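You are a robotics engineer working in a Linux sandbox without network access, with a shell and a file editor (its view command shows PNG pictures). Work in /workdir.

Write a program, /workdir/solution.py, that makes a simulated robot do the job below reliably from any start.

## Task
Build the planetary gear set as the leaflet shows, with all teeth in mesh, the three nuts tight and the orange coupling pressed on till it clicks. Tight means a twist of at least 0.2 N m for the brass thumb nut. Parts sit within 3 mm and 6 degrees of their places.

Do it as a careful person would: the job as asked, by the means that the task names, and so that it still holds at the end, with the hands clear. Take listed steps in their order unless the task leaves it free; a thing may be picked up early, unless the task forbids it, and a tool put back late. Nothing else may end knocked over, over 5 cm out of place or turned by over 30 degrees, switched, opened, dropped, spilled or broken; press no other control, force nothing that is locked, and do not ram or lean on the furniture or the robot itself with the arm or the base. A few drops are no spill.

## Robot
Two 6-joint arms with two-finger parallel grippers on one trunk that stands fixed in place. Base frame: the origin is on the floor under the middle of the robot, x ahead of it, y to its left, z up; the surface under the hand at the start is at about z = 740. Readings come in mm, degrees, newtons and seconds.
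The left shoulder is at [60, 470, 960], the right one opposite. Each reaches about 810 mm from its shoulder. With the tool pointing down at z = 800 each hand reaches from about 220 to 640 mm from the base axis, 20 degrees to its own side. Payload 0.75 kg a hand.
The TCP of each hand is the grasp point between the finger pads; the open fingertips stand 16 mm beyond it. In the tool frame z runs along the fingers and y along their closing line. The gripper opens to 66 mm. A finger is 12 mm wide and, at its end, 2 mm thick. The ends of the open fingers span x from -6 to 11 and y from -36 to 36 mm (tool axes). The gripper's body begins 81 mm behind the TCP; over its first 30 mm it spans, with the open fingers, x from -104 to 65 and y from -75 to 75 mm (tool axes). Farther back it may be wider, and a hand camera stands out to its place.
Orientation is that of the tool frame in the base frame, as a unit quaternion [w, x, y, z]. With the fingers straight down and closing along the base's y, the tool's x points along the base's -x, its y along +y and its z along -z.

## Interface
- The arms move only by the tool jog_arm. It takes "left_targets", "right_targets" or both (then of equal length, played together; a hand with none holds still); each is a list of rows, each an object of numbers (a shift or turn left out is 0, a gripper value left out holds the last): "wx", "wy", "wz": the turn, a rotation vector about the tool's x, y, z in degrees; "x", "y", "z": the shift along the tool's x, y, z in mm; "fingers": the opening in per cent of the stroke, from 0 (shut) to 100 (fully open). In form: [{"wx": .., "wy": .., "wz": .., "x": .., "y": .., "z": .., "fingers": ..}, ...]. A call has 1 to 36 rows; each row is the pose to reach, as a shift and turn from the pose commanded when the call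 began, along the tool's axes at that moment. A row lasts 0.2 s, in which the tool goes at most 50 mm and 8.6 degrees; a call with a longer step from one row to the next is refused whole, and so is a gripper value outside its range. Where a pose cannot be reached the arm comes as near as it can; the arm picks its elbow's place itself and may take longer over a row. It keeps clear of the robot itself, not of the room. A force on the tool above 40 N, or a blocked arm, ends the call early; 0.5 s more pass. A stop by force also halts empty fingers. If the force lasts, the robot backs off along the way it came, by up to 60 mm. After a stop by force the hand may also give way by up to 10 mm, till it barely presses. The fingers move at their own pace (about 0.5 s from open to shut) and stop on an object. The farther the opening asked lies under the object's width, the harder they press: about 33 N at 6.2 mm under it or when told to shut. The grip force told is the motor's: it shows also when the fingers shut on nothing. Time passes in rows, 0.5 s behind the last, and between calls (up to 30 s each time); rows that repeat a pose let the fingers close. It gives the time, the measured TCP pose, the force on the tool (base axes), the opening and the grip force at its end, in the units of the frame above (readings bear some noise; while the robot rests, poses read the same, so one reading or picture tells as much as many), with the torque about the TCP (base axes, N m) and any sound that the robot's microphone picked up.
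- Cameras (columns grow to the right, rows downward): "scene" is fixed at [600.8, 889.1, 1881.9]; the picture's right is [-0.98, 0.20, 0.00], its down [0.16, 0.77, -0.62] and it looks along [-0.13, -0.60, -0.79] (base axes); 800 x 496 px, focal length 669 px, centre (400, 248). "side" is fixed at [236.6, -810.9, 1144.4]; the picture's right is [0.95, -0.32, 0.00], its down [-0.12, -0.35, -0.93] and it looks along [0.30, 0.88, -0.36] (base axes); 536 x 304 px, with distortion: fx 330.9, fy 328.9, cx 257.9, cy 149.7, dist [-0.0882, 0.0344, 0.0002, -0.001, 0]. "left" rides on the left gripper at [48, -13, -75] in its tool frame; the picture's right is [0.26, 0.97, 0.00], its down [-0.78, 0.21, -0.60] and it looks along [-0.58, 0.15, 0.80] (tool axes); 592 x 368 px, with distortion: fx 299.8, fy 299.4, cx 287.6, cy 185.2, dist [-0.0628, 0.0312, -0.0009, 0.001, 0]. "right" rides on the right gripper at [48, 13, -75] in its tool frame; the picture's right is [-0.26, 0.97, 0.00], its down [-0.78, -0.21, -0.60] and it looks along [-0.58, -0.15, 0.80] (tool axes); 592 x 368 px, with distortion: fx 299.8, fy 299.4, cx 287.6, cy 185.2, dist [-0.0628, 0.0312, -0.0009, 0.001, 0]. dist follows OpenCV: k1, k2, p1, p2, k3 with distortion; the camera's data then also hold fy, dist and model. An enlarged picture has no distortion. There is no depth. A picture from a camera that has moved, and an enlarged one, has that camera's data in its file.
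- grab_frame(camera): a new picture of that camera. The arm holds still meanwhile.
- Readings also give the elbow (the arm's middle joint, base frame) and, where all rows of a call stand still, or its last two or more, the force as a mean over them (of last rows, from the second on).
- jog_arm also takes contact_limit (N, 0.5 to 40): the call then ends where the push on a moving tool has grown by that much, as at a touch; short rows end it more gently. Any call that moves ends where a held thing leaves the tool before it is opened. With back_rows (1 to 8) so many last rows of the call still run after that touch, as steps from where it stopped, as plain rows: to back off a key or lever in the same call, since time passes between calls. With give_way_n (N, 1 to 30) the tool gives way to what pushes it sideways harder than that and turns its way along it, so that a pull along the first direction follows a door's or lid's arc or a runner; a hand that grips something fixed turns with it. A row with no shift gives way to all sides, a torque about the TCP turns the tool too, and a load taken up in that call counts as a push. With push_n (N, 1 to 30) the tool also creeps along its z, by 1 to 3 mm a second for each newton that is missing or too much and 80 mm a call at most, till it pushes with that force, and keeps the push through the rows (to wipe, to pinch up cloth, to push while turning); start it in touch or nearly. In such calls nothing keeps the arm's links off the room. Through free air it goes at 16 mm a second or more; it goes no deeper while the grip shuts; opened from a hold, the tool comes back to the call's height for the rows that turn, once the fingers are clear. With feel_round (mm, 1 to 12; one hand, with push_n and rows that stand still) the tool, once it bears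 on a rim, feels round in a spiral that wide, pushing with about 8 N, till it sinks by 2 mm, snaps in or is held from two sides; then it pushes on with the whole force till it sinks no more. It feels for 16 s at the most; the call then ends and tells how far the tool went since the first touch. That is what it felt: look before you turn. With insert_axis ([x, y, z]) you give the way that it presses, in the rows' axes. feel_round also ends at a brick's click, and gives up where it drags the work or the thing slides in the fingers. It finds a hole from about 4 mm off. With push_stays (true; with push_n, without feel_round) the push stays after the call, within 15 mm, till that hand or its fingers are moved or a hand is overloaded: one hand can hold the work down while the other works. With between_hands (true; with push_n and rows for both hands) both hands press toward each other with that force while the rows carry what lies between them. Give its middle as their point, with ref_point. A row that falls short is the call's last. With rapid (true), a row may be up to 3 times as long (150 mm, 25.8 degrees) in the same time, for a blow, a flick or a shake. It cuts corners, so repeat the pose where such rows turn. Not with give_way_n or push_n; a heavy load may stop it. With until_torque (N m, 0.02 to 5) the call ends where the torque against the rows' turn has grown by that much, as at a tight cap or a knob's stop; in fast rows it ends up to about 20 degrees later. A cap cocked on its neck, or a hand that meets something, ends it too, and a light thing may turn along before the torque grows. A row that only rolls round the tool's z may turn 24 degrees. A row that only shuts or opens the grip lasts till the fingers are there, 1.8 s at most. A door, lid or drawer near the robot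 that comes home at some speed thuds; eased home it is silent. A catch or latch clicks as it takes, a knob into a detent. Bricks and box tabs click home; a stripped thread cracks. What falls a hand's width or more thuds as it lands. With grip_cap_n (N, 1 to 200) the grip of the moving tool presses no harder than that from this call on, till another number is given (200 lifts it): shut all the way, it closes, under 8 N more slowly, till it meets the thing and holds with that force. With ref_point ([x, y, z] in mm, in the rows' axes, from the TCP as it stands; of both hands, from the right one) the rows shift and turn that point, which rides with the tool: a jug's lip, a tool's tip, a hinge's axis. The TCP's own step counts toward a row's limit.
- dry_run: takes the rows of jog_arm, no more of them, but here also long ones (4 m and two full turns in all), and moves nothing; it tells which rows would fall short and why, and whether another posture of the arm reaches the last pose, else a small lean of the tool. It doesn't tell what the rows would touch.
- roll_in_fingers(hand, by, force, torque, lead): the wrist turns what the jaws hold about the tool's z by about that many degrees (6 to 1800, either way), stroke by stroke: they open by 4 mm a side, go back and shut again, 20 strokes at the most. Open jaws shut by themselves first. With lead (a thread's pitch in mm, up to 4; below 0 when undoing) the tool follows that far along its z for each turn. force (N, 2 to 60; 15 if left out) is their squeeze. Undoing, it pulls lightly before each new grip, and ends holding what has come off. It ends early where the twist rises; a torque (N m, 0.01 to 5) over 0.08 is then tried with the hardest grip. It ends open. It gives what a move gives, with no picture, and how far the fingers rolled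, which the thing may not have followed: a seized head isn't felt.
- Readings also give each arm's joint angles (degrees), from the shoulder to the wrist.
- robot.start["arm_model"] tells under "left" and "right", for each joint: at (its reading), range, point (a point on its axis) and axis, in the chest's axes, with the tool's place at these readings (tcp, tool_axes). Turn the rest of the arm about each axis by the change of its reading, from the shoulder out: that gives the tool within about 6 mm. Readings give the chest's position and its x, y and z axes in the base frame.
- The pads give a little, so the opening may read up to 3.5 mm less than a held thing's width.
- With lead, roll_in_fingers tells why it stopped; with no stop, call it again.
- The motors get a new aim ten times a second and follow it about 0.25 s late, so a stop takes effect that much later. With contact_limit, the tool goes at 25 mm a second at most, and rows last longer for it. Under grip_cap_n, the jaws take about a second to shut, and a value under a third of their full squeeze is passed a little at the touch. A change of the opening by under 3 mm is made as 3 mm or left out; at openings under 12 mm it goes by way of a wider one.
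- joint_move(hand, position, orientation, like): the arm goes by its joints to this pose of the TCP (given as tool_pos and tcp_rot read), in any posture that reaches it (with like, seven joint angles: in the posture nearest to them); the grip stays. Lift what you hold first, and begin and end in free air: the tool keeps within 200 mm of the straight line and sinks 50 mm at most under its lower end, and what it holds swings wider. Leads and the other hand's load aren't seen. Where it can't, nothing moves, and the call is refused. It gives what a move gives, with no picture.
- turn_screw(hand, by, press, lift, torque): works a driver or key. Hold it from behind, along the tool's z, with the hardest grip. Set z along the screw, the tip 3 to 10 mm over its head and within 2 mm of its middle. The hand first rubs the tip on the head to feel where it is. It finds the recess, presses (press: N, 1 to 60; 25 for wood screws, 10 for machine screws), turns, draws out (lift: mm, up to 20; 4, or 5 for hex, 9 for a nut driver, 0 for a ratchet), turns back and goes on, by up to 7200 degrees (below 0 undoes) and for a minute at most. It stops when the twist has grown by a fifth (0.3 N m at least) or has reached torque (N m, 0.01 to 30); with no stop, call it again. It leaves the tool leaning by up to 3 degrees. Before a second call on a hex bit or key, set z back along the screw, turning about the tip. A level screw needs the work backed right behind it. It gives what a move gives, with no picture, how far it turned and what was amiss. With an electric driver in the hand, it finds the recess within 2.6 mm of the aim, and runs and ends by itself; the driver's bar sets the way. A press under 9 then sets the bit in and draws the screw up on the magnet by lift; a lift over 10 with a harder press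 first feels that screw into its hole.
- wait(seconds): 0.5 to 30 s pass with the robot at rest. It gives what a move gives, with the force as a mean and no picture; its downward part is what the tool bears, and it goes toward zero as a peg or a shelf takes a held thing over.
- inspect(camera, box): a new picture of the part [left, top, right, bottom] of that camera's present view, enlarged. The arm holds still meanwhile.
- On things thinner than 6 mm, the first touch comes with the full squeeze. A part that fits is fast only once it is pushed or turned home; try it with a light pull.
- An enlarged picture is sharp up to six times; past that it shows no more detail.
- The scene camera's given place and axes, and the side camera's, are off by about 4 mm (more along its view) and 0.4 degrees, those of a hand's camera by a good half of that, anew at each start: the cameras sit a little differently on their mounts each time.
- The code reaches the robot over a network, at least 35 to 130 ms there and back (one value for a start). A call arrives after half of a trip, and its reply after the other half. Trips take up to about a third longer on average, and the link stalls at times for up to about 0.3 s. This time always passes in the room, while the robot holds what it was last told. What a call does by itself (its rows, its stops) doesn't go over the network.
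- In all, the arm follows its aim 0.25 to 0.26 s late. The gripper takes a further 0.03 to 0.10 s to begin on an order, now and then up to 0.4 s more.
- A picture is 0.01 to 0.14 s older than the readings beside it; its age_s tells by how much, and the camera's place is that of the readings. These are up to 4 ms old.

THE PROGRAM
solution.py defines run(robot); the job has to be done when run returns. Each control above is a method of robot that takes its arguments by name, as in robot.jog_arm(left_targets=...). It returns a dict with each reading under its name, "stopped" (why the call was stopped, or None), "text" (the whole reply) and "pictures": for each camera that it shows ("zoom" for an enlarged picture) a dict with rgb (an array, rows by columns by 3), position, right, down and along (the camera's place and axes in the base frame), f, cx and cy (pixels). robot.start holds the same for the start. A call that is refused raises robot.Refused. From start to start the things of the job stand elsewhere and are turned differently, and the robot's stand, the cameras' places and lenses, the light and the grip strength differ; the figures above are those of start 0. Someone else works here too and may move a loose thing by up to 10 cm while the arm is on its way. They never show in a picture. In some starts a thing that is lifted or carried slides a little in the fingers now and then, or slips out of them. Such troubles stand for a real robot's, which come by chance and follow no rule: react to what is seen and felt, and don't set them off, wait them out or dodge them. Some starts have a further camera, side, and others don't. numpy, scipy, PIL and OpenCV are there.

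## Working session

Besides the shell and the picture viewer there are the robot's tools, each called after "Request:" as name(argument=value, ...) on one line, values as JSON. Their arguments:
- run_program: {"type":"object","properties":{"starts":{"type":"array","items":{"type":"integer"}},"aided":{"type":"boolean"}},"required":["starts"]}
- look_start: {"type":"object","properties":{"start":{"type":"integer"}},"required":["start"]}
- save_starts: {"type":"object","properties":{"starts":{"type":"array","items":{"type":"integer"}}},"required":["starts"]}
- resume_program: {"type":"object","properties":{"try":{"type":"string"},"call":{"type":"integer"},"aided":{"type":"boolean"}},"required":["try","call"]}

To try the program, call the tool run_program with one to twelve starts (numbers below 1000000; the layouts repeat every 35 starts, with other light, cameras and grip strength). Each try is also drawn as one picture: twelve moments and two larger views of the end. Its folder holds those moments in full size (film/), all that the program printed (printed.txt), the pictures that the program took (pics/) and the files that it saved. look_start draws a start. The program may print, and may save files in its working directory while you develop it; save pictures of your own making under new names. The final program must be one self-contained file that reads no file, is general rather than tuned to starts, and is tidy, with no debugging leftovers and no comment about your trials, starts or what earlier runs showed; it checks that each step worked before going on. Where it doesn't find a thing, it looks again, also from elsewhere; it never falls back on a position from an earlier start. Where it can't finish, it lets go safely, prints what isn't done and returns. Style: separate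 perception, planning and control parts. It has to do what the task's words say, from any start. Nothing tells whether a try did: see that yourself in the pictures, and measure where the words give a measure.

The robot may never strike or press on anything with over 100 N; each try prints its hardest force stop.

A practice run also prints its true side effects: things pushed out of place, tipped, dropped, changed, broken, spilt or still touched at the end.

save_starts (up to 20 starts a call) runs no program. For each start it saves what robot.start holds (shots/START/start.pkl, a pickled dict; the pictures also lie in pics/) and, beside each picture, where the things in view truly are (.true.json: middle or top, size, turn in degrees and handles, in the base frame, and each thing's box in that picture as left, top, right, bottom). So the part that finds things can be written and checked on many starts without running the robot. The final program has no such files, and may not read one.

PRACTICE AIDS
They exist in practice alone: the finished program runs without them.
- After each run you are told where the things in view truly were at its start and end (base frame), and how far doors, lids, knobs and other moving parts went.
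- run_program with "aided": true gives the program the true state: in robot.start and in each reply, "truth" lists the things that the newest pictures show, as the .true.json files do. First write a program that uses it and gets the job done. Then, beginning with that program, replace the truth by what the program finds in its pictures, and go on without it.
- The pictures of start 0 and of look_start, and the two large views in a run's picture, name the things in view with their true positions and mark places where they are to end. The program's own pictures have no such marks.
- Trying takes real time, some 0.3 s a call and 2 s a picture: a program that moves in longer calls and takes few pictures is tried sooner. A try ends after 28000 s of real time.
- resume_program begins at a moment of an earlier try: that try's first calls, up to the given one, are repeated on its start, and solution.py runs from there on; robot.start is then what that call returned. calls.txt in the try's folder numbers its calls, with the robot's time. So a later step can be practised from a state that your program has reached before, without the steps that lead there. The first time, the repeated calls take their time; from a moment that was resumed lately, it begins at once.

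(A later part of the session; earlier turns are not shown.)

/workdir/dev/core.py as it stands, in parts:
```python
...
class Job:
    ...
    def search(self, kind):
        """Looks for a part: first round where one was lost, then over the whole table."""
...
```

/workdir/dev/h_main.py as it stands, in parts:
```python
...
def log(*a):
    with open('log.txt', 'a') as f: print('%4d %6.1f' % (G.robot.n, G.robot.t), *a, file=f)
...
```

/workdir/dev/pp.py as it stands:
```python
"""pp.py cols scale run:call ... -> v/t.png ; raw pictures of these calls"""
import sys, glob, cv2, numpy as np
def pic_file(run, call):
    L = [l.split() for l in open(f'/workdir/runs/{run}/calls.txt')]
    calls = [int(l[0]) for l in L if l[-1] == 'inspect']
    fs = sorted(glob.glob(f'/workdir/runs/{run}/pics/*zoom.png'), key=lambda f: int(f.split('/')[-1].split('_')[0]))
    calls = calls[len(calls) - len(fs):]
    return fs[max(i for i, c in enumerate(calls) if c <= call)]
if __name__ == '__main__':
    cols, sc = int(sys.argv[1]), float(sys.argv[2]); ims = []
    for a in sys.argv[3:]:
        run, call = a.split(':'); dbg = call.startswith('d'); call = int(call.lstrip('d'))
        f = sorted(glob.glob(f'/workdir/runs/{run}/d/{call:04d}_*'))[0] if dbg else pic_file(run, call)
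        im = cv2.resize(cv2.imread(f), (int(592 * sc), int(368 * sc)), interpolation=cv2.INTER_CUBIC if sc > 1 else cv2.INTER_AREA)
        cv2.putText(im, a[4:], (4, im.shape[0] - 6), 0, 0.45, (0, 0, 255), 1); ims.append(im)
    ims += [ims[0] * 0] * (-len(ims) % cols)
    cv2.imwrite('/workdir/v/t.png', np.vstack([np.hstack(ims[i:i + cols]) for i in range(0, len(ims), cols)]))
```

```bash
cd /workdir; sed -n 215,441p src/i_plan.py
```

```text
        for spot in free_spots(bench, thing, costs_of, 3, [ground, [thing.position]]):
            if plan := plan_move([arm], bench, thing, [upright(spot)], False):
                plans.append(plan._replace(cost=plan.cost + costs_of(spot[None])[0]))
    return cheapest(plans)


def resting_place(model, bench, thing, hold, rotation):
    """A free place on the table, and its cost, for the part in an arm's fingers; it is to rest there tilted like this."""
    def costs_of(spots):
        return stretch(model.side, thing.kind, spots) + np.linalg.norm(spots - thing.position, axis=1) / 200

    def cost(placed):
        tool = placed @ inverse(hold)
        total = strain(model, tool, 25, kind.weight) + costs_of(placed[None, :3, 3])[0]
        if total == math.inf:
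            return total
        obstacles = obstacles_round(bench, thing, placed, turning=True)
        if tilt_of(placed) > 60:                    # it has yet to be turned up from there
            total += min(grasp_cost(model, kind, placed, Grasp(0.0, bearing_of(-placed[:3, 2]), 47, 0), 20, 20, obstacles, kind.weight), 20)
        return total + TIGHTNESS[Gripper(kind.grip[0] + 10).clearance(tool, obstacles)]

    kind, spots = thing.kind, free_spots(bench, thing, costs_of, 10)
    places = [kind.resting(about_z(yaw) @ rotation, spot) for spot in spots for yaw in range(0, 360, 15)]
    return min(((cost(place), place) for place in places), key=lambda choice: choice[0], default=(math.inf, None))


def plan_righting(arms, bench, thing):
    """The best way to turn a toppled part up by a quarter turn at most, or else to lay it where that can be done."""
    obstacles, tilt, plans = obstacles_round(bench, thing, thing.pose), tilt_of(thing.pose), []
    for arm, lean in itertools.product(arms, LEANS):
        for take, way in itertools.product(grasps(arm.model, thing, lean, obstacles, thing.kind.weight)[:2], (1, -1, 0)):
            swing = way * min(tilt, 90.0)
            rotation = turn(polar(swing, take.heading + 90)) @ thing.pose[:3, :3]
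            cost = take.cost + tilt_of(rotation) / 4
            if abs(lean - swing) < 55 and tilt_of(rotation) < tilt + 1 and cost < min((plan.cost for plan in plans), default=math.inf):
                hold = inverse(grasp_pose(thing.kind, thing.pose, *take[1:])) @ thing.pose
                extra, goal = resting_place(arm.model, bench, thing, hold, rotation)
                plans.append(Plan(cost + extra, 'carry', arm, thing, take, goal))
    return cheapest(plans)


def housing_cost(side, placed):
    """How badly the housing stands for the arm that is to build in it."""
    farthest = reach_of(side, apply(placed, [[*stud, 0] for stud in STUDS])).max()
    return math.inf if farthest > 582 else (max(0.0, farthest - 545) / 14) ** 2


def plan_drag(arm, bench, thing, cost_at, extra_cost):
    """The best way to draw a thing over the table toward an arm, with the parts that must make way first."""
    inward = bearing_of(SHOULDERS[arm.side] - thing.position)
    rim = thing.crown[ConvexHull(thing.crown[:, :2]).vertices]
    others = [(other, other.crown, gaps_to(rim, other.crown).min()) for other in bench.things if other is not thing
              and (not other.mounted or other is bench.housing) and other.gap_to(thing.position) < 420]
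    around = obstacles_round(bench, thing, thing.pose)
    takes = [take for lean in LEANS for take in grasps(arm.model, thing, lean, around, 0.0)]
    plans = []
    for angle in range(-36, 37, 6) if takes else ():
        skews = [abs(wrap(take.heading + 90 * take.side - inward - angle)) * abs(take.side) for take in takes]
        cost, skew, take = min((take.cost + (skew / extra_cost) ** 2, skew, take) for take, skew in zip(takes, skews))
        for distance in range(20, 250, 10):
            shift = polar(distance, inward + angle)
            goal = shifted(thing.pose, shift)
            if not arm.model.reaches(grasp_pose(thing.kind, goal, *take[1:])):
                break
            overhang = max(0.0, 45 - bench.table.room_at(apply(goal, 0.7 * thing.kind.bounds)).min()) / 15
            total = cost + cost_at(goal) + distance / 60 + (angle / 25) ** 2 + overhang ** 2
            if total == math.inf or overhang >= 3 or total > min((plan.cost for plan in plans), default=math.inf):
                continue
            margin, blockers = 9 + skew * thing.kind.radius / 400, []
            for other, crown, gap in others:
                passing, final = gaps_to(np.vstack([rim, rim + shift]), crown).min(), gaps_to(rim + shift, crown).min()
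                if passing < min(margin, gap - 0.5) or other.kind in LEAFLET and final < min(margin + 8, gap):
                    blockers.append(other)
            if all(other in bench.movable() for other in blockers):
                widened = apply(thing.pose, thing.kind.shape.crown[::2] * (1 + margin / 55))
                ground = np.vstack([widened + shift * share for share in np.linspace(0, 1, 5)])
                plans.append(Plan(total + price_of(blockers), 'drag', arm, thing, take, goal, blockers, ground))
    return cheapest(plans)


def ways_to_take(arms, bench, thing):
    """Poses of the tool that could take a part if the housing and the other parts were out of the way."""
    fixed = bench.imagine([other for other in bench.things if other.kind is PARTS_BLOCK])
    obstacles = obstacles_round(fixed, thing, thing.pose)
    return [grasp_pose(thing.kind, thing.pose, *way[1:]) for lean in LEANS for arm in arms
            for way in grasps(arm.model, thing, lean, obstacles, thing.kind.weight)]


def plan_housing(arms, builder, bench):
    """What it takes to make an arm the builder: a drag of the housing, which may be none, and its cost."""
    def cost_at(placed):
        cost = housing_cost(builder.side, placed)
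        if cost < math.inf:
            built = apply(placed, outline)
            shut_in = sum(all(gripper.clearance(tool, built) < 4 for tool in tools) for gripper, tools in far if tools)
            cost += 15 * shut_in + handover_cost(gaps_to(apply(placed, HOUSING.shape.hulls[-1]), handovers))
        return cost

    housing, handovers = bench.housing, handover_spots(builder, bench)
    outline = np.vstack([kind.shape.crown[::3] + UP * kind.seat for kind in (HOUSING, COVER, SUN)])
    far = [(Gripper(thing.kind.grip[0] + 12), ways_to_take(arms, bench, thing)) for thing in bench.loose() if thing.kind is not RING
           and min(reach_of(arm.side, thing.position) for arm in arms) > 590 and thing.gap_to(housing.position) < 260]
    stay = Plan(cost_at(housing.pose), None, builder, housing, None, housing.pose)
    return cheapest([stay, plan_drag(builder, bench, housing, lambda goal: 2 + cost_at(goal), 22)])


def choose_builder(arms, bench):
    def cost(arm):
        plan = plan_housing(arms, arm, bench)
        fetching = sum(min(stretch(arm.side, thing.kind, thing.position), EXTRA_MOVE) for thing in bench.loose())
        return fetching + (plan.cost if plan else 100 + reach_of(arm.side, bench.housing.position))

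    return min(arms, key=cost)


def plan_slide(arms, builder, bench, thing):
    """The best way to draw a part that is too far to be lifted well toward one of the arms."""
    def cost_at(arm, goal):
        return stretch(arm.side, thing.kind, goal[:3, 3]) + 15 * (arm is not builder)

    if min(stretch(arm.side, thing.kind, thing.position) for arm in arms) < 5:
        return None
    return cheapest(plan_drag(arm, bench, thing, functools.partial(cost_at, arm), 60) for arm in arms)


def plan_rake(arms, bench, thing):
    """The best way to draw the carrier top nearer with a fingertip in one of its holes."""
    obstacles, plans = obstacles_round(bench, thing, thing.pose), []
    for arm, hole, lean in itertools.product(arms, PIN_HOLES, LEANS):
        handle = Thing(TOP_HOLE, thing.pose @ pose(position=[*hole, 0]))
        for take in grasps(arm.model, handle, lean, obstacles, 0.0):
            goal = shifted(handle.pose, polar(-45, take.heading))
            cost = take.cost + grasp_cost(arm.model, TOP_HOLE, goal, take, 20, 12, obstacles, 0.0)
            ground = np.vstack([thing.crown, apply(goal, TOP_HOLE.bounds * 2)])
            blockers = [other for other in bench.things if other is not thing and gaps_to(ground, other.crown).min() < 4]
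            if all(other in bench.movable() for other in blockers):
                plans.append(Plan(cost + price_of(blockers), 'rake', arm, thing, take._replace(side=hole), goal, blockers, ground))
    return cheapest(plans)


def plan_part(arms, builder, bench, things):
    """The next step toward mounting one of these like parts; each way round is weighed only if the simpler ones are awkward."""
    plan = cheapest(plan_mounting(arms, bench, thing) for thing in things)
    things = [plan.thing] if plan else things
    if not plan and things[0].kind is RING and (slide := plan_slide(arms, builder, bench, things[0])):
        return slide
    if not plan or plan.cost > EXTRA_MOVE + 2:
        plan = cheapest([plan] + [plan_relay(arms, builder, bench, thing) for thing in things])
    for thing in things if not plan or plan.cost > 3 * EXTRA_MOVE else ():
        movable = [other for other in bench.movable() if other is not thing]
        straight = plan_mounting(arms, bench.imagine([other for other in bench.things if other not in movable]), thing)
        plan = cheapest([plan, straight and with_blockers(straight, movable), plan_relay(arms, builder, bench, thing, movable)])
    plan = plan or cheapest(plan_slide(arms, builder, bench, thing) for thing in things)
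    return plan or (plan_rake(arms, bench, things[0]) if things[0].kind is CARRIER_TOP else None)


def first_step(arms, builder, bench, plan, depth=2):
    """The plan itself, or the first step toward getting a part out of its way."""
    if not plan or not plan.blockers:
        return plan
    step = cheapest(plan_clearing(arms, builder, bench, blocker, plan.ground) for blocker in plan.blockers)
    if step or not depth:
        return step
    slide = cheapest(plan_slide(arms, builder, bench, blocker) for blocker in plan.blockers)
    return first_step(arms, builder, bench, slide, depth - 1)


def next_step(planner, arms, builder, bench, *arguments):
    """The first step of the planner's best plan whose way can be cleared; None if there is none."""
    bench.stuck = []
    while plan := planner(arms, builder, bench, *arguments):
        if step := first_step(arms, builder, bench, plan):
            return step
        bench.stuck += plan.blockers
    return None


def within_reach(model, tool, weight=0.0):
    """The pose itself, or one as much nearer to the shoulder, farther from the trunk or tipped down as the arm needs."""
    inward = unit((SHOULDERS[model.side] - tool[:3, 3]) * [1, 1, 0])
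    for _ in range(60):
        joints = model.joints_for(tool)
        if joints[2] > 22 and shoulder_load(model.side, joints, weight) < MOST_LOAD + 0.2:
            break
        tool = shifted(tool, 3 * inward)
    return model.bent(shifted(tool, [max(0.0, -trunk_gap(chain(model.side, joints)[0])), 0, 0]), 11)


def hover_pose(model, tool, rise, obstacles):
    """A pose at least rise over the tool's, at which the fingers can open all the way."""
    for extra in range(0, 120, 10):
        hover = within_reach(model, shifted(tool, UP * (rise + extra)))
        if Gripper(STROKE).clearance(hover, obstacles) >= 7:
            break
    return hover


def least_height(tool, load, obstacles):
    """How high the tool must be for the points of load, given in its frame, to pass over the obstacles."""
    points = apply(tool, load)
    under = np.linalg.norm(points[:, None, :2] - obstacles[:, :2], axis=2) < 48
    tops = np.where(under, obstacles[:, 2], TABLE).max(1, initial=TABLE + 10)
    return tool[2, 3] + np.max(tops + 18 - points[:, 2])


def route(model, start, goal, bench, held, hold):
    """A path from start to goal, over the things on the table and in front of what stands behind them."""
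    load, weight = Gripper.UNDERSIDE, held.kind.weight if held else 0.0
    if held:
        load = np.vstack([load, apply(hold, held.kind.bounds - UP * held.kind.sway)])
    leave, arrive, clutter = start, goal, bench.table.clutter
    if len(clutter):
        width = 60 + (2 * held.kind.radius if held else 0)
        gaps, nearest = cKDTree(clutter[:, :2]).query(np.linspace(start[:2, 3], goal[:2, 3], 25))
        if gaps.min() < min(width + 30, gaps[0] - 5, gaps[-1] - 5):
            front = clutter[nearest, 0].min() - width
            leave, arrive = (shifted(end, [min(0.0, front - end[0, 3]), 0, 0]) for end in (start, goal))
    first, last = model.joints_for(leave), model.joints_for(arrive)
    count = math.ceil(max(np.max(np.abs(last - first) / [4, 4, 5, 5, 5, 6]), np.linalg.norm(arrive[:3, 3] - leave[:3, 3]) / 28)) + 1
    across = [pose(model.tool(first + (last - first) * share)[:3, :3], leave[:3, 3] + (arrive - leave)[:3, 3] * share)
              for share in 0.5 - 0.5 * np.cos(np.pi * np.arange(1, count + 1) / count)]
    level = between(start, leave) + across + between(arrive, goal)
    obstacles = bench.obstacles(held)[::3]
    floor = max(least_height(within_reach(model, tool, weight), load, obstacles) for tool in [start] + level)
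    up, *level = (within_reach(model, shifted(tool, UP * max(0.0, floor - tool[2, 3])), weight) for tool in [start] + level)
    near = between(goal, level[-1], 5.0)[0]
    return between(start, up, 22) + level + between(level[-1], near, 18) + between(near, goal, 2.0)
```

```bash
cd /workdir; python dev/pp.py 3 0.8 049_start86:352 049_start86:366 049_start86:368 049_start86:371 049_start86:383 049_start86:384 049_start86:394 049_start86:408 049_start86:439
```

```text
(no output)
```

View /workdir/v/t.png

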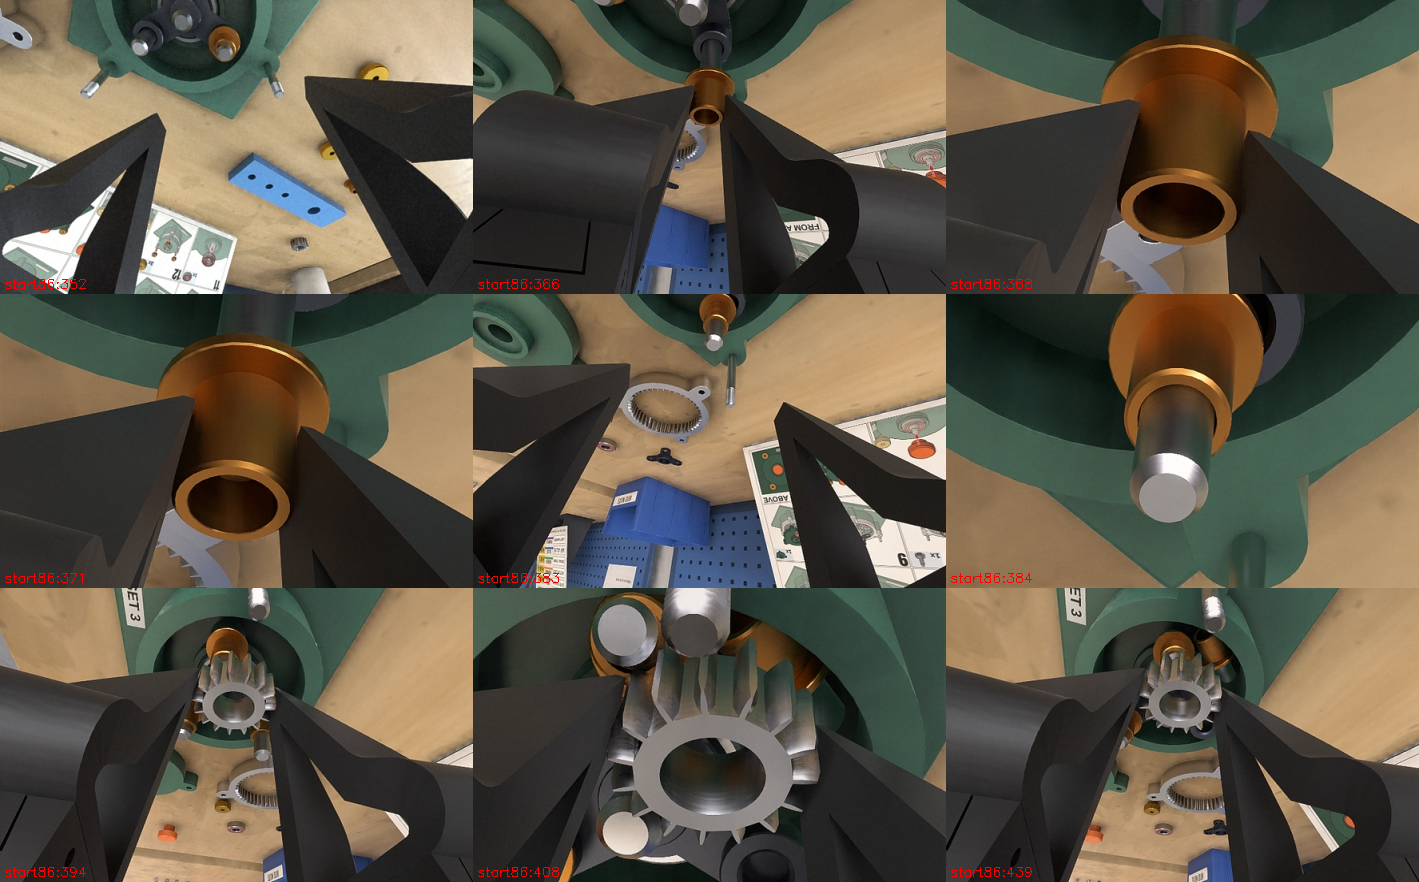

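```bash
cd /workdir; cat > dev/wstat.py <<'E'
import glob,re,sys,numpy as np,collections
S={'left':np.array([60,470]),'right':np.array([60,-470])}
M=[]
for f in sorted(sum([glob.glob(f'/workdir/runs/{r}_start*/log.txt') for r in sys.argv[1:]],[])):
    cur=None
    for l in open(f):
        w=l.split()
        if len(w)<3: continue
        if w[2] in('MOUNT','CARRY','DRAG','RAKE'):
            cur=None
            if w[2]=='MOUNT':
                m=re.search(r'MOUNT (\w+) (.*?) \(.*lean (\d+) -> \((-?\d+) (-?\d+)',l); cur=dict(run=f.split('/')[-2],n=int(w[0]),side=m[1],kind=m[2],lean=int(m[3]),reach=np.linalg.norm(np.array([int(m[4]),int(m[5])])-S[m[1]]),works=[],mis=None,h=None); M.append(cur)
        elif cur:
            v=re.search(r'\[([^\]]*)\]',l); v=v and np.array(v[1].split(),float) if w[2] in('sink','!') else None
            if w[2]=='sink':
                if cur['works'] and cur['works'][-1].get('next') is None: cur['works'][-1]['next']=float(w[3])
                cur['h']=v[2]; cur['low']=float(w[3])
            elif w[2]=='!' and w[3]=='work': cur['works'].append(dict(n=int(w[0]),h0=cur['h'],low=cur['low'],h=v[2],lat=np.hypot(*v[:2]),F=float(w[5])))
            elif 'MISHAP' in l: cur['mis']=l.split('MISHAP')[1].strip()
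if __name__=='__main__':
  print(len(M),'mounts')
  for lo,hi in ((0,480),(480,520),(520,560),(560,600),(600,640),(640,800)):
    m=[x for x in M if lo<=x['reach']<hi and x['kind']!='thumb nut' and not(x['run']=='049_start86' and x['n']>400)]
    print(lo,hi,len(m),'with work %.2f'%np.mean([bool(x['works']) for x in m]),'works/mount %.2f'%np.mean([len(x['works']) for x in m]),'mishap %.3f'%np.mean([bool(x['mis']) and ('caught' in x['mis'] or 'sit' in x['mis'] or 'lined' in x['mis']) for x in m]))
  for k in sorted({x['kind'] for x in M}):
    m=[x for x in M if x['kind']==k and not(x['run']=='049_start86' and x['n']>400)]; W=[w for x in m for w in x['works']]
    print('%-16s'%k,len(m),'work %.2f'%np.mean([bool(x['works']) for x in m]),'n',len(W),'lifted>3:',sum(w.get('next',-9)-w['h']>3 for w in W),'lat>5:',sum(w['lat']>5 for w in W), collections.Counter(x['mis'].split(k.split()[-1])[-1] for x in m if x['mis']).most_common())
E
python dev/wstat.py 047 049
```

```text
492 mounts
0 480 107 with work 0.08 works/mount 0.17 mishap 0.000
480 520 241 with work 0.21 works/mount 0.44 mishap 0.054
520 560 44 with work 0.09 works/mount 0.16 mishap 0.023
560 600 0 with work nan works/mount nan mishap nan
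600 640 5 with work 0.40 works/mount 1.40 mishap 0.200
640 800 14 with work 0.71 works/mount 0.93 mishap 0.071
bronze bush      71 work 0.04 n 5 lifted>3: 3 lat>5: 4 [('', 1), (' is not where it was', 1)]
carrier top      23 work 0.04 n 2 lifted>3: 0 lat>5: 0 [('', 1), (' slipped out of the fingers', 1)]
housing cover    22 work 0.32 n 14 lifted>3: 3 lat>5: 0 [(' caught on its way in', 1)]
large bearing    27 work 0.41 n 22 lifted>3: 0 lat>5: 0 [(' caught on its way in', 3)]
orange coupling  20 work 0.55 n 11 lifted>3: 0 lat>5: 0 []
planet carrier   25 work 0.28 n 7 lifted>3: 2 lat>5: 0 [(' slipped out of the fingers', 2)]
planet gear      73 work 0.07 n 10 lifted>3: 2 lat>5: 2 [(' slipped out of the fingers', 2), (' is not where it was', 1), (' caught on its way in', 1)]
planet pin       72 work 0.04 n 3 lifted>3: 1 lat>5: 1 [('', 1), (' does not sit in its place', 1), (' is not where it was', 1)]
ring gear        27 work 0.37 n 33 lifted>3: 1 lat>5: 0 [(' does not sit in its place', 4), (' is not where it was', 1)]
small bearing    28 work 0.50 n 32 lifted>3: 2 lat>5: 0 [(' caught on its way in', 5), (' slipped out of the fingers', 2)]
sun gear shaft   23 work 0.17 n 13 lifted>3: 1 lat>5: 3 [(' caught on its way in', 1)]
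thumb nut        72 work 0.19 n 16 lifted>3: 0 lat>5: 0 [(' is not where it was', 8), (' slipped out of the fingers', 2)]
numpy/_core/fromnumeric.py:3860: RuntimeWarning: Mean of empty slice.
  return _methods._mean(a, axis=axis, dtype=dtype,
numpy/_core/_methods.py:144: RuntimeWarning: invalid value encountered in scalar divide
  ret = ret.dtype.type(ret / rcount)
```

```bash
cd /workdir; for s in 137 78; do echo == $s; dev/seg 049_start$s 'large bearing' 'MOUNT|sink|work|align|held|MISHAP|seated|STOP' | cut -c1-150 | head -48; done
```

```text
== 137
271 MOUNT right large bearing (331 -22) cost 4.0 head 59 lean 0 -> (444 -135)
281 held 0.79 n171 [0.2 0. -0.1 -0. -0.1 -0.]
283 held 0.80 n171 [-0.1 -0.1 0.2 -0.2 0.2 0.]
284 align [2.9 0.4 11.1 -0.4 0.3 -0.5] asm 0.67 n114 [0. -0.5 0.] 
286 align [-1.4 0.8 11. 0.1 -0. -0.] asm 0.65 n118 [-0.2 -0.6 -0.1] 
288 align [-0.7 0.7 10.9 0.1 -0. 0.1] asm 0.64 n117 [-0.3 -0.4 -0.2] 
289 sink -1.2 [0.8 1.1 3.5 0.2 0. 0.1] F [-1.8 -2.4 14.]
290 held 0.80 n172 [-0.2 0.8 0.4 7.9 1.4 0.]
291 ! work 1.5 4 [0.5 -0.2 2.3 -0.2 -0.2 -0.6] F [3.4 1.9 7.]
292 sink -1.2 [0.5 -0.1 2.3 -0.2 -0.2 -0.4] F [-4.6 -3.5 10.9]
293 held 0.86 n173 [-0. 0.3 0. 1.5 0.2 -0.]
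294 sink -3.0 [0.6 0.6 2. 0.2 -0.2 -0.2] F [-13. -11.8 11.2]
295 held 0.85 n173 [0. -0. 0. -0. -0. -0.]
296 ! work 1.5 4 [0.6 0. 2. 0.1 -0.2 -0.7] F [-6.7 -6.7 10.3]
297 sink -3.0 [0.6 0.4 1.9 0.2 -0.1 -0.7] F [-0.4 1. 15.3]
298 held 0.86 n173 [0. 0. -0. -0. -0. -0.]
299 ! work 3.0 6 [0.6 -0.3 2.4 0.2 -0. -0.8] F [1.6 0.9 12.9]
300 sink -3.0 [0.5 0.4 2.3 0.4 -0.3 -0.4] F [-8.4 -8. 8.6]
301 held 0.85 n173 [0. -0. -0. -0.1 -0. -0.]
302 ! work 1.5 9 [0.7 -0.1 2.3 0.2 -0.2 -0.5] F [-2.8 -2.8 18.]
303 sink -3.0 [0.4 0.5 1.9 0.1 -0.1 -0.5] F [-10.7 -9.3 12.5]
304 held 0.85 n173 [-0. -0. -0. -0.1 0. 0.]
305 ! work 3.0 9 [0.4 -0.1 1.9 0.1 -0.1 -1.5] F [-1.4 -1.1 19.3]
306 sink -3.0 [0.4 0.4 2. 0.2 -0.3 -0.5] F [-7. -6.1 9.7]
307 held 0.84 n172 [-0. -0.1 0.1 -0.5 0. 0.]
307 !! MISHAP the large bearing caught on its way in
310 held 0.80 n172 [0. 0. -0.1 0. -0. -0.]
311 sink 6.0 [-0.6 0.4 4.9 0.2 -0. 0.1] F [1.6 0.8 2.6]
312 sink -3.0 [-0.1 0.3 0.7 0.2 -0.1 0.2] F [-0.9 0. 18.2]
315 MOUNT right large bearing (330 -270) cost 5.1 head 37 lean 6 -> (444 -136)
322 held 0.83 n168 [0.4 -0.2 0.1 -0.1 -0.2 -0.]
324 held 0.82 n168 [0. -0.1 0.2 -0.2 0. -0.]
325 align [0.4 -0.6 11.7 -0.3 0.3 -0.1] asm 0.64 n115 [-0. -0.3 0.2] 
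326 sink -1.2 [0.4 -0.1 0.2 -0.3 0.2 -0.1] F [-4.1 -4.1 7.8]
332 seated 0.84 n181 [-0. 0.1 0.8 -0.3 -0. 0.]
== 78
210 MOUNT left large bearing (316 -7) cost 4.0 head -62 lean 0 -> (405 136)
217 held 0.85 n171 [-0.2 -0.2 0.7 0.1 -0.1 -0.]
219 held 0.83 n171 [-0. 0. 0.1 0.1 0.1 -0.]
220 align [1.4 0.6 12.9 -0.2 0. -0.1] asm 0.69 n157 [-0.2 -0.3 0.1] 
222 align [1. 0.7 10. -0. 0.2 0.1] asm 0.72 n156 [-0.2 -0.2 0.2] 
224 align [1.1 0.5 8. 0.1 0.1 0.1] asm 0.70 n149 [-0.3 0.1 0.1] 
226 align [1.2 0.7 7.6 0.2 0.1 -0.] asm 0.69 n148 [-0.3 0. 0.2] 
228 align [1.1 -0.3 7. -0.1 -0.1 0.1] asm 0.71 n148 [-0.4 -0.3 0.1] 
229 sink -1.2 [-0.4 -0.6 2.1 -0. 0.1 0.1] F [-1.2 1.3 12.8]
230 held 0.84 n171 [-0. 0. 0. 0. 0.1 -0.]
231 sink -3.0 [-0.4 -0.8 2.2 -0.1 -0. 0.1] F [0. 0.2 16.1]
232 held 0.83 n171 [-0. 0. 0. 0. -0. -0.]
233 ! work 1.5 4 [-0.8 0.2 2. 0.1 -0. -0.6] F [1. -0.1 10.6]
234 sink -3.0 [-0.3 -0.6 2.1 -0.1 -0.1 -0.3] F [-3.8 2.4 11.]
235 held 0.84 n171 [-0. 0. 0. -0. 0. -0.]
236 ! work 3.0 6 [-0.6 0. 2.1 0.3 0. -1.] F [1.1 -0.1 12.6]
237 sink -3.0 [-0.3 -0.6 2.1 0.1 0. -0.6] F [-3.5 2.4 14.1]
238 held 0.84 n171 [0. -0. -0. -0. -0. 0.]
239 ! work 1.5 9 [0. -0.5 2.1 0. -0.1 -1.] F [-0.2 0.4 17.3]
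240 sink -3.0 [0. -0.6 2.1 -0.1 -0. -0.5] F [0.4 0.1 15.4]
241 held 0.84 n171 [-0. 0. 0. 0.1 0.1 -0.]
242 ! work 3.0 9 [-0.2 -0.2 2.1 -0.1 -0. -0.4] F [3.4 -2.5 17.]
243 sink -3.0 [0. -0.6 2.1 -0.2 -0.1 -0.1] F [-0.4 0.3 13.8]
244 held 0.84 n171 [-0. 0. 0. 0.1 0.1 0.]
244 !! MISHAP the large bearing caught on its way in
247 held 0.84 n171 [0.1 -0.1 -0.1 -0.1 -0.2 0.]
248 sink 6.0 [0.2 -0.1 7.1 -0.2 -0. 0.1] F [-6.9 10.7 2.7]
249 sink -3.0 [1.3 -1.3 0.7 -0.4 -0.3 0.1] F [-7.9 12.3 5.2]
252 MOUNT left large bearing (341 -1) cost 4.8 head -44 lean 6 -> (404 136)
259 held 0.83 n172 [-0.8 0.4 0.3 0.3 -0.4 -0.]
261 held 0.85 n171 [-0. 0. 0.1 0.1 -0. -0.]
262 align [0.5 -0.1 13.7 -0. 0.1 -0.1] asm 0.68 n166 [-0.4 -0.4 0.1] 
263 sink -1.2 [0.1 -0.5 2.1 0. -0.1 -0.2] F [-0.4 -0.1 11.4]
264 held 0.84 n171 [-0. 0. 0. 0.1 0. -0.]
270 seated 0.86 n180 [0.1 -0.1 0.6 0. 0. -0.2]
```

```bash
cd /workdir; for s in 85 84 129; do echo == $s; dev/seg 049_start$s 'small bearing' 'MOUNT|sink|work|held|MISHAP|seated|STOP|gripped' | cut -c1-130 | head -62; done
```

```text
== 85
721 MOUNT left small bearing (382 2) cost 4.0 head -55 lean 0 -> (474 211)
729 gripped w 33.8 F 33.0 err [-0.7 1.5 -0.2]
731 held 0.85 n168 [-0.5 -0.4 0.1 -0.1 0.1 -0.1]
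733 held 0.84 n168 [-0. 0.1 0.1 0.1 0. -0.]
741 sink 21.0 [1.4 0.2 20.2 0.3 -0. 0.3] F [-1.8 0.5 3.1]
742 sink 10.0 [0. -3.3 16.3 -0.6 0. 0.2] F [5.1 -2.9 12.9]
743 held 0.80 n167 [-0. 0.7 0.3 5.1 0.2 -0.]
744 ! work 1.5 4 [-0.4 4.6 8. 1.2 0. -0.1] F [-2.1 1.6 -1.1]
745 sink 10.0 [-0.4 -0.7 10.4 0. 0. 0.1] F [3.3 -1.8 -4.9]
746 sink -1.6 [-0.8 -0.2 2.6 -0.3 0.1 -0.1] F [-7.4 3.5 9.3]
747 held 0.84 n147 [-0. -0.2 0.1 -2.8 0.1 -0.]
748 ! work 1.5 4 [-0.7 1.5 2.4 0.3 0.1 -0.1] F [-1.5 1.6 7.8]
749 sink -1.6 [-0.6 0.9 2.3 0.2 0.1 0.1] F [-2.2 0.6 9.9]
750 held 0.85 n143 [0. -0.1 -0. -0.3 -0.1 -0.]
751 ! work 3.0 6 [-0.5 0.7 1.9 0.3 0.1 -0.6] F [1.5 -1.1 16.2]
752 sink -1.6 [-0.5 0.4 1.9 0.2 0.1 -0.6] F [-2.7 0.1 13.7]
753 held 0.86 n145 [-0. 0. 0. 0.1 -0. -0.]
754 ! work 1.5 9 [-0.4 0.3 1.9 0.2 0.1 -0.7] F [-3. 1. 17.3]
755 sink -1.6 [-0.6 0.1 1.9 0.1 0. -0.7] F [1.5 -0.5 16.3]
756 held 0.86 n145 [-0. 0. 0. 0. -0. -0.]
757 ! work 3.0 9 [-0.6 0.5 1.9 0.3 0.2 -0.6] F [2.3 -1.7 17.2]
758 sink -1.6 [-0.6 0.3 2. -0.2 0.2 -0.6] F [3. -2.4 13.8]
759 held 0.86 n145 [-0. -0. -0. -0. 0. 0.]
759 !! MISHAP the small bearing caught on its way in
762 held 0.86 n168 [-0. 0. -0. 0.1 0.2 0.]
763 sink 6.0 [1.3 -2. 7.2 -0.2 -0.2 -0.] F [-5.1 6.5 2.6]
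764 sink -3.0 [0.9 -1.2 0.2 -0.2 -0.2 -0.] F [6.5 -7. 9.5]
767 MOUNT left small bearing (421 69) cost 4.0 head -33 lean 0 -> (474 212)
773 gripped w 33.8 F 32.9 err [0.7 -0.4 -0.8]
775 held 0.86 n168 [-0.5 0. 0.1 0. -0.1 0.]
777 held 0.85 n168 [-0. 0. 0.1 0.1 0. 0.]
785 sink 21.0 [0.1 -1. 21.1 0. 0. -0.1] F [2.6 -1.3 3.3]
786 sink 10.0 [-0.6 -0.1 11. -0.1 -0.1 0.1] F [2.5 -1.1 1.9]
787 sink -1.0 [-0.2 -1. 3.3 -0.2 -0.2 0.1] F [-2.2 0.5 9.6]
788 held 0.84 n151 [-0.1 0.2 0.5 -0.8 -0.4 -0.]
789 ! work 1.5 4 [-1.1 0.7 3. 0.2 0. -0.7] F [-5.4 3.4 8.3]
790 sink -1.0 [-1. 0.4 2.8 0.1 0.1 -0.3] F [1.2 -1.3 14.]
791 held 0.85 n147 [0. -0. 0. -0.6 -0.3 -0.]
792 ! work 3.0 6 [-1.2 0.6 3. 0. -0. -0.8] F [-5.7 3.7 12.4]
793 sink -1.0 [-1.1 0.4 3. -0. 0.1 -0.6] F [-14.1 7.4 8.2]
794 held 0.85 n147 [0. -0. -0. 0. -0. 0.]
795 ! work 1.5 9 [-1.3 0.7 3. 0.2 0.1 -0.6] F [4.1 -3.3 17.5]
796 sink -1.0 [-1.3 0.3 2.9 0.1 0.2 -0.] F [-1.3 0.2 11.4]
797 held 0.85 n149 [-0. 0. 0. 0. -0. 0.]
798 ! work 3.0 9 [-1.4 0.6 3. 0.3 0.1 -0.8] F [-0.3 -0.9 16.9]
799 sink -1.0 [-1.3 0.4 3. 0.1 0.1 -0.4] F [1. -0.8 11.9]
800 held 0.86 n149 [0. -0. -0. -0. -0. -0.]
800 !! MISHAP the small bearing caught on its way in
803 held 0.84 n169 [-0. -0. -0. 0.1 0.1 -0.]
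804 sink 6.0 [0.5 0.8 6.7 0.1 0.1 0.2] F [-9.6 10. 3.6]
805 sink -3.0 [1.9 -1.2 0.4 -0. -0.1 0.1] F [-11.6 12.9 6.4]
810 MOUNT left small bearing (452 69) cost 4.2 head -76 lean 0 -> (474 211)
815 gripped w 33.8 F 33.0 err [0.9 0.2 0.3]
817 held 0.86 n169 [-0.5 -1.1 2.2 -0.1 0. 0.]
819 held 0.84 n169 [-0. 0. 0.1 0.1 0. -0.]
829 sink 21.0 [-0.6 -0.2 21.8 0. -0. -0.1] F [2.2 -2.2 2.7]
830 sink 10.0 [0.1 0.8 8.6 0.1 -0. 0.] F [-0.1 0.8 3.2]
831 sink -3.0 [-0.7 0.7 2.2 -0.1 -0.1 0.2] F [-5.6 2.7 11.7]
832 held 0.86 n145 [0.1 -0.3 0.1 -3.6 -0.2 -0.]
833 ! work 1.5 4 [-0.5 1.2 2.3 0.2 -0.3 -0.3] F [-7.9 4.3 9.7]
834 sink -3.0 [-0.7 1. 2. 0. -0.2 -0.1] F [-2.5 1.5 14.1]
835 held 0.85 n145 [0. -0.1 -0. -0.6 -0.1 0.]
== 84
639 MOUNT left small bearing (291 -28) cost 4.0 head -65 lean 0 -> (440 115)
645 gripped w 33.5 F 30.2 err [0.3 -0.9 -1.2]
647 held 0.90 n169 [0.1 -0.9 0.4 -0.1 0.1 0.]
649 held 0.85 n169 [-0. 0. 0. -0. 0.1 0.]
653 sink 21.0 [0.5 0.5 20.3 -0. -0. 0.2] F [1.4 -1.2 3.3]
654 sink 10.0 [-0.6 -0.4 10.4 0.1 -0. 0.1] F [0.7 -0.8 3.5]
655 sink -1.6 [-0.2 -0.4 2.2 -0.2 0.1 -0.1] F [-0.7 0.6 13.2]
656 held 0.89 n146 [0.1 -0.2 0.1 -2.3 -0.4 -0.]
657 ! work 1.5 4 [-0.3 -0. 2.5 -0. 0.2 0.3] F [-0.3 0.5 10.5]
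658 sink -1.6 [-0.2 -0.2 2.5 -0.1 0.1 0.5] F [-3.2 2.2 11.]
659 held 0.89 n148 [-0. 0. 0. -0. 0.1 -0.]
660 ! work 3.0 6 [-0.3 0.2 2.5 0.4 0.2 -0.2] F [1.8 0.2 14.5]
661 sink -1.6 [-0.4 -0.3 2.5 -0.2 0.1 0.3] F [8.1 -8.4 0.6]
662 held 0.90 n148 [-0. 0. 0. 0. 0. -0.]
663 ! work 1.5 9 [-0.3 0.3 2.5 -0. 0.3 -0.5] F [-2.6 2.3 14.7]
664 sink -1.6 [-0.2 -0.5 2.3 -0.4 0.1 0.1] F [3.1 -3.4 13.5]
665 held 0.90 n148 [0. 0. -0. 0. -0. 0.]
666 ! work 3.0 9 [-0.2 -0.3 2.5 0. 0.2 -0.3] F [3.4 -2.8 17.7]
667 sink -1.6 [-0.2 -0.6 2.3 -0.3 0.1 -0.1] F [1.9 -1.8 15.5]
668 held 0.90 n148 [0. 0. 0. 0. -0. 0.]
668 !! MISHAP the small bearing caught on its way in
671 held 0.87 n168 [-0. 0. 0. 0.1 0.1 -0.]
672 sink 6.0 [0.1 -0.2 6.3 -0.1 -0. -0.1] F [0.6 -1.3 3.4]
673 sink -3.0 [1.2 -0.4 0.4 -0.1 -0. -0.2] F [-3.1 4.2 8.7]
676 MOUNT left small bearing (291 70) cost 4.1 head -45 lean 0 -> (440 115)
682 gripped w 33.8 F 30.0 err [0. 0.1 -0.2]
684 held 0.89 n172 [-0.3 0.5 -0.1 0.2 -0.1 0.]
686 held 0.87 n172 [-0. 0. 0.1 0.1 -0. -0.]
694 sink 21.0 [-0.1 -0.6 21.5 -0.2 -0.1 0.1] F [0.4 0.2 2.4]
695 sink 10.0 [0.1 -0.4 11.4 -0.2 -0.1 0.1] F [0.8 -0.9 3.6]
696 sink -0.6 [-0.2 -0.2 3.7 -0.2 -0.1 0.2] F [-3. 2.8 6.3]
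697 held 0.92 n149 [0.1 -0.1 -0. -0.4 -0.3 0.]
698 ! work 1.5 4 [-1.3 1.4 1.8 0.3 0. -0.1] F [0.8 -2.2 7.9]
699 sink -0.6 [-0.3 0.4 1.9 0. -0. -0.1] F [-3. 2.2 5.7]
700 sink -3.0 [-0.2 0.4 1.8 0. -0. -0.1] F [1.7 -2.1 12.6]
706 seated 0.87 n165 [-0.4 0.4 0.3 -0. 0.1 0.]
== 129
612 MOUNT left small bearing (290 -30) cost 4.0 head -65 lean 0 -> (454 148)
619 gripped w 33.5 F 30.2 err [-0.1 -0.5 2.1]
621 held 0.90 n168 [-0.2 1. -0.2 0.1 -0. 0.]
622 !! STOP stopped in row 4 (left hand): the held thing left the tool; the commanded pose
622 !! MISHAP the small bearing slipped out of the fingers
626 MOUNT left small bearing (290 -31) cost 4.0 head -65 lean 0 -> (454 148)
632 gripped w 33.8 F 29.8 err [0.8 -1.3 -0.1]
633 !! STOP stopped in row 5 (left hand): the held thing left the tool; the commanded pose
633 !! MISHAP the small bearing slipped out of the fingers
637 MOUNT left small bearing (290 -31) cost 4.0 head -65 lean 0 -> (454 148)
642 gripped w 33.7 F 30.3 err [0.3 -1.6 -0.8]
644 held 0.89 n168 [-0.9 0.7 -0.1 0.2 0.2 0.]
646 held 0.86 n168 [-0. 0. 0. 0. 0.1 0.]
654 sink 21.0 [0.3 -0.5 21.7 -0.1 -0.1 0.1] F [-0.6 1.5 3.4]
655 sink 10.0 [0.6 -2.1 16.5 -0.6 -0.3 0.1] F [2.1 -2.1 9.7]
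656 held 0.85 n169 [-0.2 0.5 0.2 3.8 1.4 0.]
657 ! work 1.5 4 [-2.1 3.7 5.4 1.3 0.7 -0.5] F [-2.3 1.4 -2.5]
658 sink 10.0 [-0.9 0.8 9.2 0.3 0.3 -0.3] F [6.3 -5.9 -3.5]
659 sink -2.8 [0.4 -0.2 4. 0.1 0. -0.1] F [-4. 2.8 13.9]
660 held 0.85 n151 [-0.1 0.1 0.5 -0.7 -0.3 -0.]
661 ! work 1.5 4 [-1.1 1.6 0.9 0.5 0.2 -0.4] F [0.6 -1.5 9.]
662 sink -2.8 [-0.8 1.2 0.8 0.4 0.1 -0.3] F [-2.1 0.6 12.7]
668 seated 0.88 n163 [-0.1 0.3 -0.1 0.5 0.3 -0.3]
```

```bash
cd /workdir; for s in 137 108 85 76 129; do echo == $s; grep -E "MOUNT|CARRY|DRAG|RAKE|STOP|SEARCH|MISHAP" runs/049_start$s/log.txt | grep -B1 STOP | grep -v '^--' | cut -c1-120 | awk '{k=$3 $4; if (k=="!!STOP" && p==k) c++; else { if (c) print "      +" c; c=0; print}; p=k} END {if (c) print "      +" c}' | head -24; done
```

```text
== 137
 132  202.6 DRAG right gear housing (558 10) cost 12.3 head -9 lean 30 -> (497 -201) side -1
 138  216.4 !! STOP stopped in row 3 (right hand): the force on the tool passed its limit at 40 N (the readings are from
      +17
 207  312.4 DRAG right gear housing (530 -34) cost 6.5 head -32 lean 0 -> (438 -139) side -1
 214  325.4 !! STOP stopped in row 3 (right hand): the force on the tool passed its limit at 40 N (the readings are from
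      +14
== 108
 140  241.4 DRAG right gear housing (577 30) cost 19.5 head 82 lean 36 -> (423 -154) side 1
 147  255.5 !! STOP stopped in row 3 (right hand): the force on the tool passed its limit at 40 N (the readings are from
      +13
 173  291.2 DRAG right gear housing (520 -25) cost 6.2 head -38 lean 0 -> (417 -147) side -1
 179  302.1 !! STOP stopped in row 3 (right hand): the force on the tool passed its limit at 40 N (the readings are from
      +12
1033 1589.4 CARRY left thumb nut (361 116) cost 3.3 head -50 lean 0 -> (320 40)
1041 1606.1 !! STOP stopped in row 6 (left hand): the held thing left the tool; the commanded pose is now the measured o
== 85
 122  196.6 DRAG left gear housing (540 93) cost 6.7 head 29 lean 0 -> (475 217) side 1
 128  208.8 !! STOP stopped in row 3 (left hand): the force on the tool passed its limit at 40 N (the readings are from 
      +9
== 76
 170  268.6 DRAG left gear housing (505 41) cost 5.7 head -119 lean 0 -> (395 127) side -1
 177  284.0 !! STOP stopped in row 2 (left hand): the force on the tool passed its limit at 40 N (the readings are from 
      +7
== 129
 107  170.6 DRAG left gear housing (516 90) cost 5.5 head 35 lean 0 -> (453 154) side 1
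 114  183.9 !! STOP stopped in row 2 (left hand): the force on the tool passed its limit at 40 N (the readings are from 
      +3
 450  670.4 MOUNT left ring gear (290 -10) cost 4.1 head 11 lean 0 -> (453 149)
 469  697.8 !! STOP stopped in row 9 (left hand): the force on the tool passed its limit at 40 N (the readings are from 
 612  905.8 MOUNT left small bearing (290 -30) cost 4.0 head -65 lean 0 -> (454 148)
 622  925.9 !! STOP stopped in row 4 (left hand): the held thing left the tool; the commanded pose is now the measured o
 626  929.4 MOUNT left small bearing (290 -31) cost 4.0 head -65 lean 0 -> (454 148)
 633  940.5 !! STOP stopped in row 5 (left hand): the held thing left the tool; the commanded pose is now the measured o
```

```bash
cd /workdir; grep -n "MISHAP" runs/049_start108/log.txt runs/049_start78/log.txt | cut -c1-140; f() { awk -v a=$2 -v b=$3 '$1>=a && $1<=b' runs/049_start$1/log.txt | grep -v "~off" | cut -c1-150; echo; }; n=$(grep "pin does not sit" runs/049_start108/log.txt | awk '{print $1}'); f 108 $((n-32)) $((n+30));  n=$(grep "shaft caught" runs/049_start108/log.txt | awk '{print $1}'); f 108 $((n-36)) $((n+2));
```

```text
runs/049_start108/log.txt:167: 269  436.4 !! MISHAP the large bearing caught on its way in
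runs/049_start108/log.txt:260: 439  685.2 !! MISHAP the planet pin does not sit in its place
runs/049_start108/log.txt:433: 743 1149.2 !! MISHAP the sun gear shaft caught on its way in
runs/049_start108/log.txt:451: 781 1208.6 !! MISHAP the fingers missed the carrier top
runs/049_start108/log.txt:513: 868 1328.6 !! MISHAP the small bearing caught on its way in
runs/049_start108/log.txt:590:1041 1606.1 !! MISHAP the thumb nut slipped out of the fingers
runs/049_start78/log.txt:147: 244  343.3 !! MISHAP the large bearing caught on its way in
runs/049_start78/log.txt:502: 903 1362.0 !! MISHAP the fingers missed the thumb nut
 410  652.4  gripped w 8.7 F 33.4 err [-0.6  0.2 -1. ]
 412  654.1  held 0.62 n51 [ 1.6  0.1  0.8 -1.  -2.9 -0.2]
 414  660.6  held 0.72 n53 [ 0.4 -0.2 -0.5  0.6  1.6  0.1]
 415  660.6  align [-0.7 -2.5 15.3  0.4  1.6 -0.2] asm 0.77 n169 [-0.4 -0.7 -0.2] carrier 0.62 -62.3
 417  661.9  align [-1.5  4.6 10.9 -0.   0.3  0.6] asm 0.78 n180 [ 0.1 -0.6  0.1] carrier 0.60 -62.7
 419  663.4  align [-1.6  4.3  7.6 -0.2  0.3  0.6] asm 0.79 n170 [-0.3 -0.8 -0.2] carrier 0.58 -63.0
 421  664.8  align [ 1.  -0.8 11.1 -0.1 -0.4  0.1] asm 0.76 n168 [ 0.3 -0.8  0.6] carrier 0.59 -62.4
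 423  665.6  align [ 1.  -1.3 12.1  0.1 -0.4 -0.2] asm 0.79 n164 [-0.1 -0.6 -0.2] carrier 0.60 -62.4
 424  667.5  sink 0.6 [ 1.8  0.1  5.4  0.1 -0.5 -0.2] F [-4.4  5.3  3.4]
 425  667.5  held 0.67 n50 [-0.3  0.3  0.1  0.3  0.2 -0.1]
 426  671.5  ! work 1.5 4 [-2.9  1.4 -2.  -0.3  1.   0. ] F [ 6.8 -5.9  6.6]
 427  672.4  sink 0.6 [-1.2  1.3  0.6  0.1  0.2 -0.1] F [ 9.2 -9.9 -4.5]
 432  677.6   asm 0.67 n105 [-0.1 -0.2  0.1] carrier 0.37 -60.5
 433  677.6  seated 0.37 n47 [ 0.2  0.6 11.   0.5 -2.   0. ]
 435  681.0   asm 0.70 n289 [ 1.1 -0.7 -0.2] carrier 0.40 -60.2
 436  681.0  seated 0.78 n65 [-1.9  3.6 -0.7 -0.7 -1.7 -0.1]
 438  685.2   asm 0.70 n296 [-0.1  0.3 -0.2] carrier 0.39 -60.0
 439  685.2  seated 0.79 n66 [-2.6  3.7 -0.1  0.6 -1.4 -0. ]
 439  685.2 !! MISHAP the planet pin does not sit in its place
 439  685.2 MOUNT right planet pin (388 -131) cost 0.2 head 16 lean 0 -> (386 -135)
 442  695.7  seated 0.80 n74 [-2.8  3.7  0.7  0.9 -0.6  0. ]
 442  695.7  loose 0.80 [-0.1 -0.2  0.5  0.2  0.8 -0. ]
 445  699.5  gripped w 8.4 F 32.9 err [ 0.6  0.6 -0.7]
 446  699.5  held 0.80 n46 [ 0.7  0.5 -0.8  0.5 -0.9  0. ]
 447  700.7  sink 1.4 [-0.4  0.7  1.7  0.4 -0.1 -0.3] F [ 6.6  7.1 -5.4]
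 448  700.7  held 0.75 n56 [-0.5 -0.6  0.5 -0.7  0.6  0. ]
 449  700.7  align [ 0.1 -0.2  2.3 -0.3  0.6 -0.3] asm 0.72 n141 [-0.3 -0.1 -0. ] carrier 0.64 -61.3
 450  702.0  sink -3.0 [-1.1  0.4 -0.4  0.4  0.4 -0.1] F [1.1 0.4 9.5]
 455  707.5   asm 0.73 n303 [ 0.   0.1 -0.1] carrier 0.65 -62.6
 456  707.5  seated 0.80 n82 [ 0.1 -0.2  0.8  0.3 -0.1  0. ]
 456  707.5 MOUNT right bronze bush (352 3) cost 0.3 head 58 lean 0 -> (436 -124)
 458  712.9  loose 0.76 [-3.4 -2.6  0.3 -0.   0.1 -0. ]
 461  716.6  gripped w 13.3 F 33.4 err [-0.8 -0.1 -0.8]
 463  718.3  held 0.81 n68 [-0.6 -0.6  1.4 -1.   1.5  0. ]
 465  722.6  held 0.88 n68 [ 0.8  0.6 -0.8  0.8 -1.4  0. ]
 466  722.6  align [ 1.   0.7 31.8  0.9 -1.4 -0.1] asm 0.68 n141 [-0.2 -0.2 -0.1] carrier 0.69 -62.5
 468  723.9  align [ 0.9 -0.3 30.6 -0.1 -0.1 -0.1] asm 0.67 n146 [-0.3  0.2  0.2] carrier 0.69 -62.6
 469  725.9  sink 18.0 [ 0.5  0.1 18.6 -0.  -0.1  0.1] F [2.  1.1 2.9]

 709 1095.9 MOUNT right sun gear shaft (350 10) cost 0.1 head 59 lean 0 -> (414 -143)
 712 1106.8  loose 0.72 [-1.3  0.9 -0.1 -0.   0.1 -0. ]
 715 1110.9  gripped w 13.6 F 33.0 err [-0.2 -0.2 -1.1]
 717 1112.7  held 0.74 n106 [ 0.1 -0.6  0.6 -0.3  0.  -0.1]
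 719 1117.5  held 0.73 n106 [ 0.1 -0.  -0.  -0.  -0.  -0.3]
 720 1117.5  align [ 1.2 -0.3 24.4 -0.   0.1  0.2] asm 0.65 n149 [-0.2 -0.   0.2] carrier 0.65 -64.3
 722 1118.9  align [ 1.  -0.7 22.6 -0.1  0.1  0.1] asm 0.65 n154 [0.1 0.1 0.3] carrier 0.65 -64.3
 724 1119.9  align [ 1.  -0.8 22.3 -0.1  0.1  0.1] asm 0.65 n154 [0.1 0.2 0.4] carrier 0.64 -64.3
 726 1121.0  align [ 0.2 -0.5 21.  -0.1  0.1  0.1] asm 0.65 n150 [ 0.1 -0.   0.4] carrier 0.64 -64.3
 727 1122.6  sink 11.8 [-0.   1.1 15.   0.1  0.1  0.1] F [-0.7 -0.8  7.9]
 728 1122.6  held 0.74 n106 [-0.  -0.1  0.1 -0.  -0.   0.2]
 729 1124.0  sink 8.0 [ 0.3  2.6 14.7  0.4 -0.2 -0.2] F [-1.1 -1.1 11.4]
 730 1124.0  held 0.76 n106 [-0.  -0.   0.  -0.  -0.   0.2]
 731 1128.2  ! work 1.5 4 [-0.6 -3.6 11.3 -0.7  0.1 -0.4] F [-4.6 -4.9  6.8]
 732 1129.4  sink 8.0 [-0.5 -2.  11.3 -0.3  0.1 -0.2] F [-3.  -2.6 11.1]
 733 1129.4  held 0.74 n106 [ 0.4  5.   0.8  8.3 -0.6 -0.9]
 734 1133.7  ! work 3.0 6 [-0.4 -5.3  9.  -1.1  0.3 -0.6] F [-7.6 -7.9  6.6]
 735 1134.8  sink 8.0 [-0.2 -3.9  9.1 -0.8  0.2 -0.2] F [-9.5 -9.2  6.3]
 736 1136.8  sink -2.9 [ 0.4  0.9  7.5  0.4 -0.3 -0.1] F [-2.6 -2.1 18. ]
 737 1136.8  held 0.73 n106 [ 0.   2.9  4.   7.9 -0.2 -0.2]
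 738 1140.8  ! work 1.5 4 [-0.5 -3.4  9.9 -0.8  0.1 -0.4] F [-0.9 -1.8  9.5]
 739 1142.8  sink -2.9 [ 0.1 -0.4  9.1 -0.1 -0.2 -0.3] F [-3.6 -4.3 19.2]
 740 1142.8  held 0.67 n114 [ 0.4  3.9  2.6  8.6 -0.5 -1.1]
 741 1147.2  ! work 3.0 6 [-0.2 -3.5 10.2 -0.8  0.1 -0.5] F [-11.9 -12.2   8.1]
 742 1149.2  sink -2.9 [ 0.  -2.6  9.6 -0.5 -0.1 -0.4] F [-4.3 -4.5 21.4]
 743 1149.2  held 0.66 n102 [-0.2  5.5  1.9 11.4 -0.2 -0. ]
 743 1149.2 !! MISHAP the sun gear shaft caught on its way in
```

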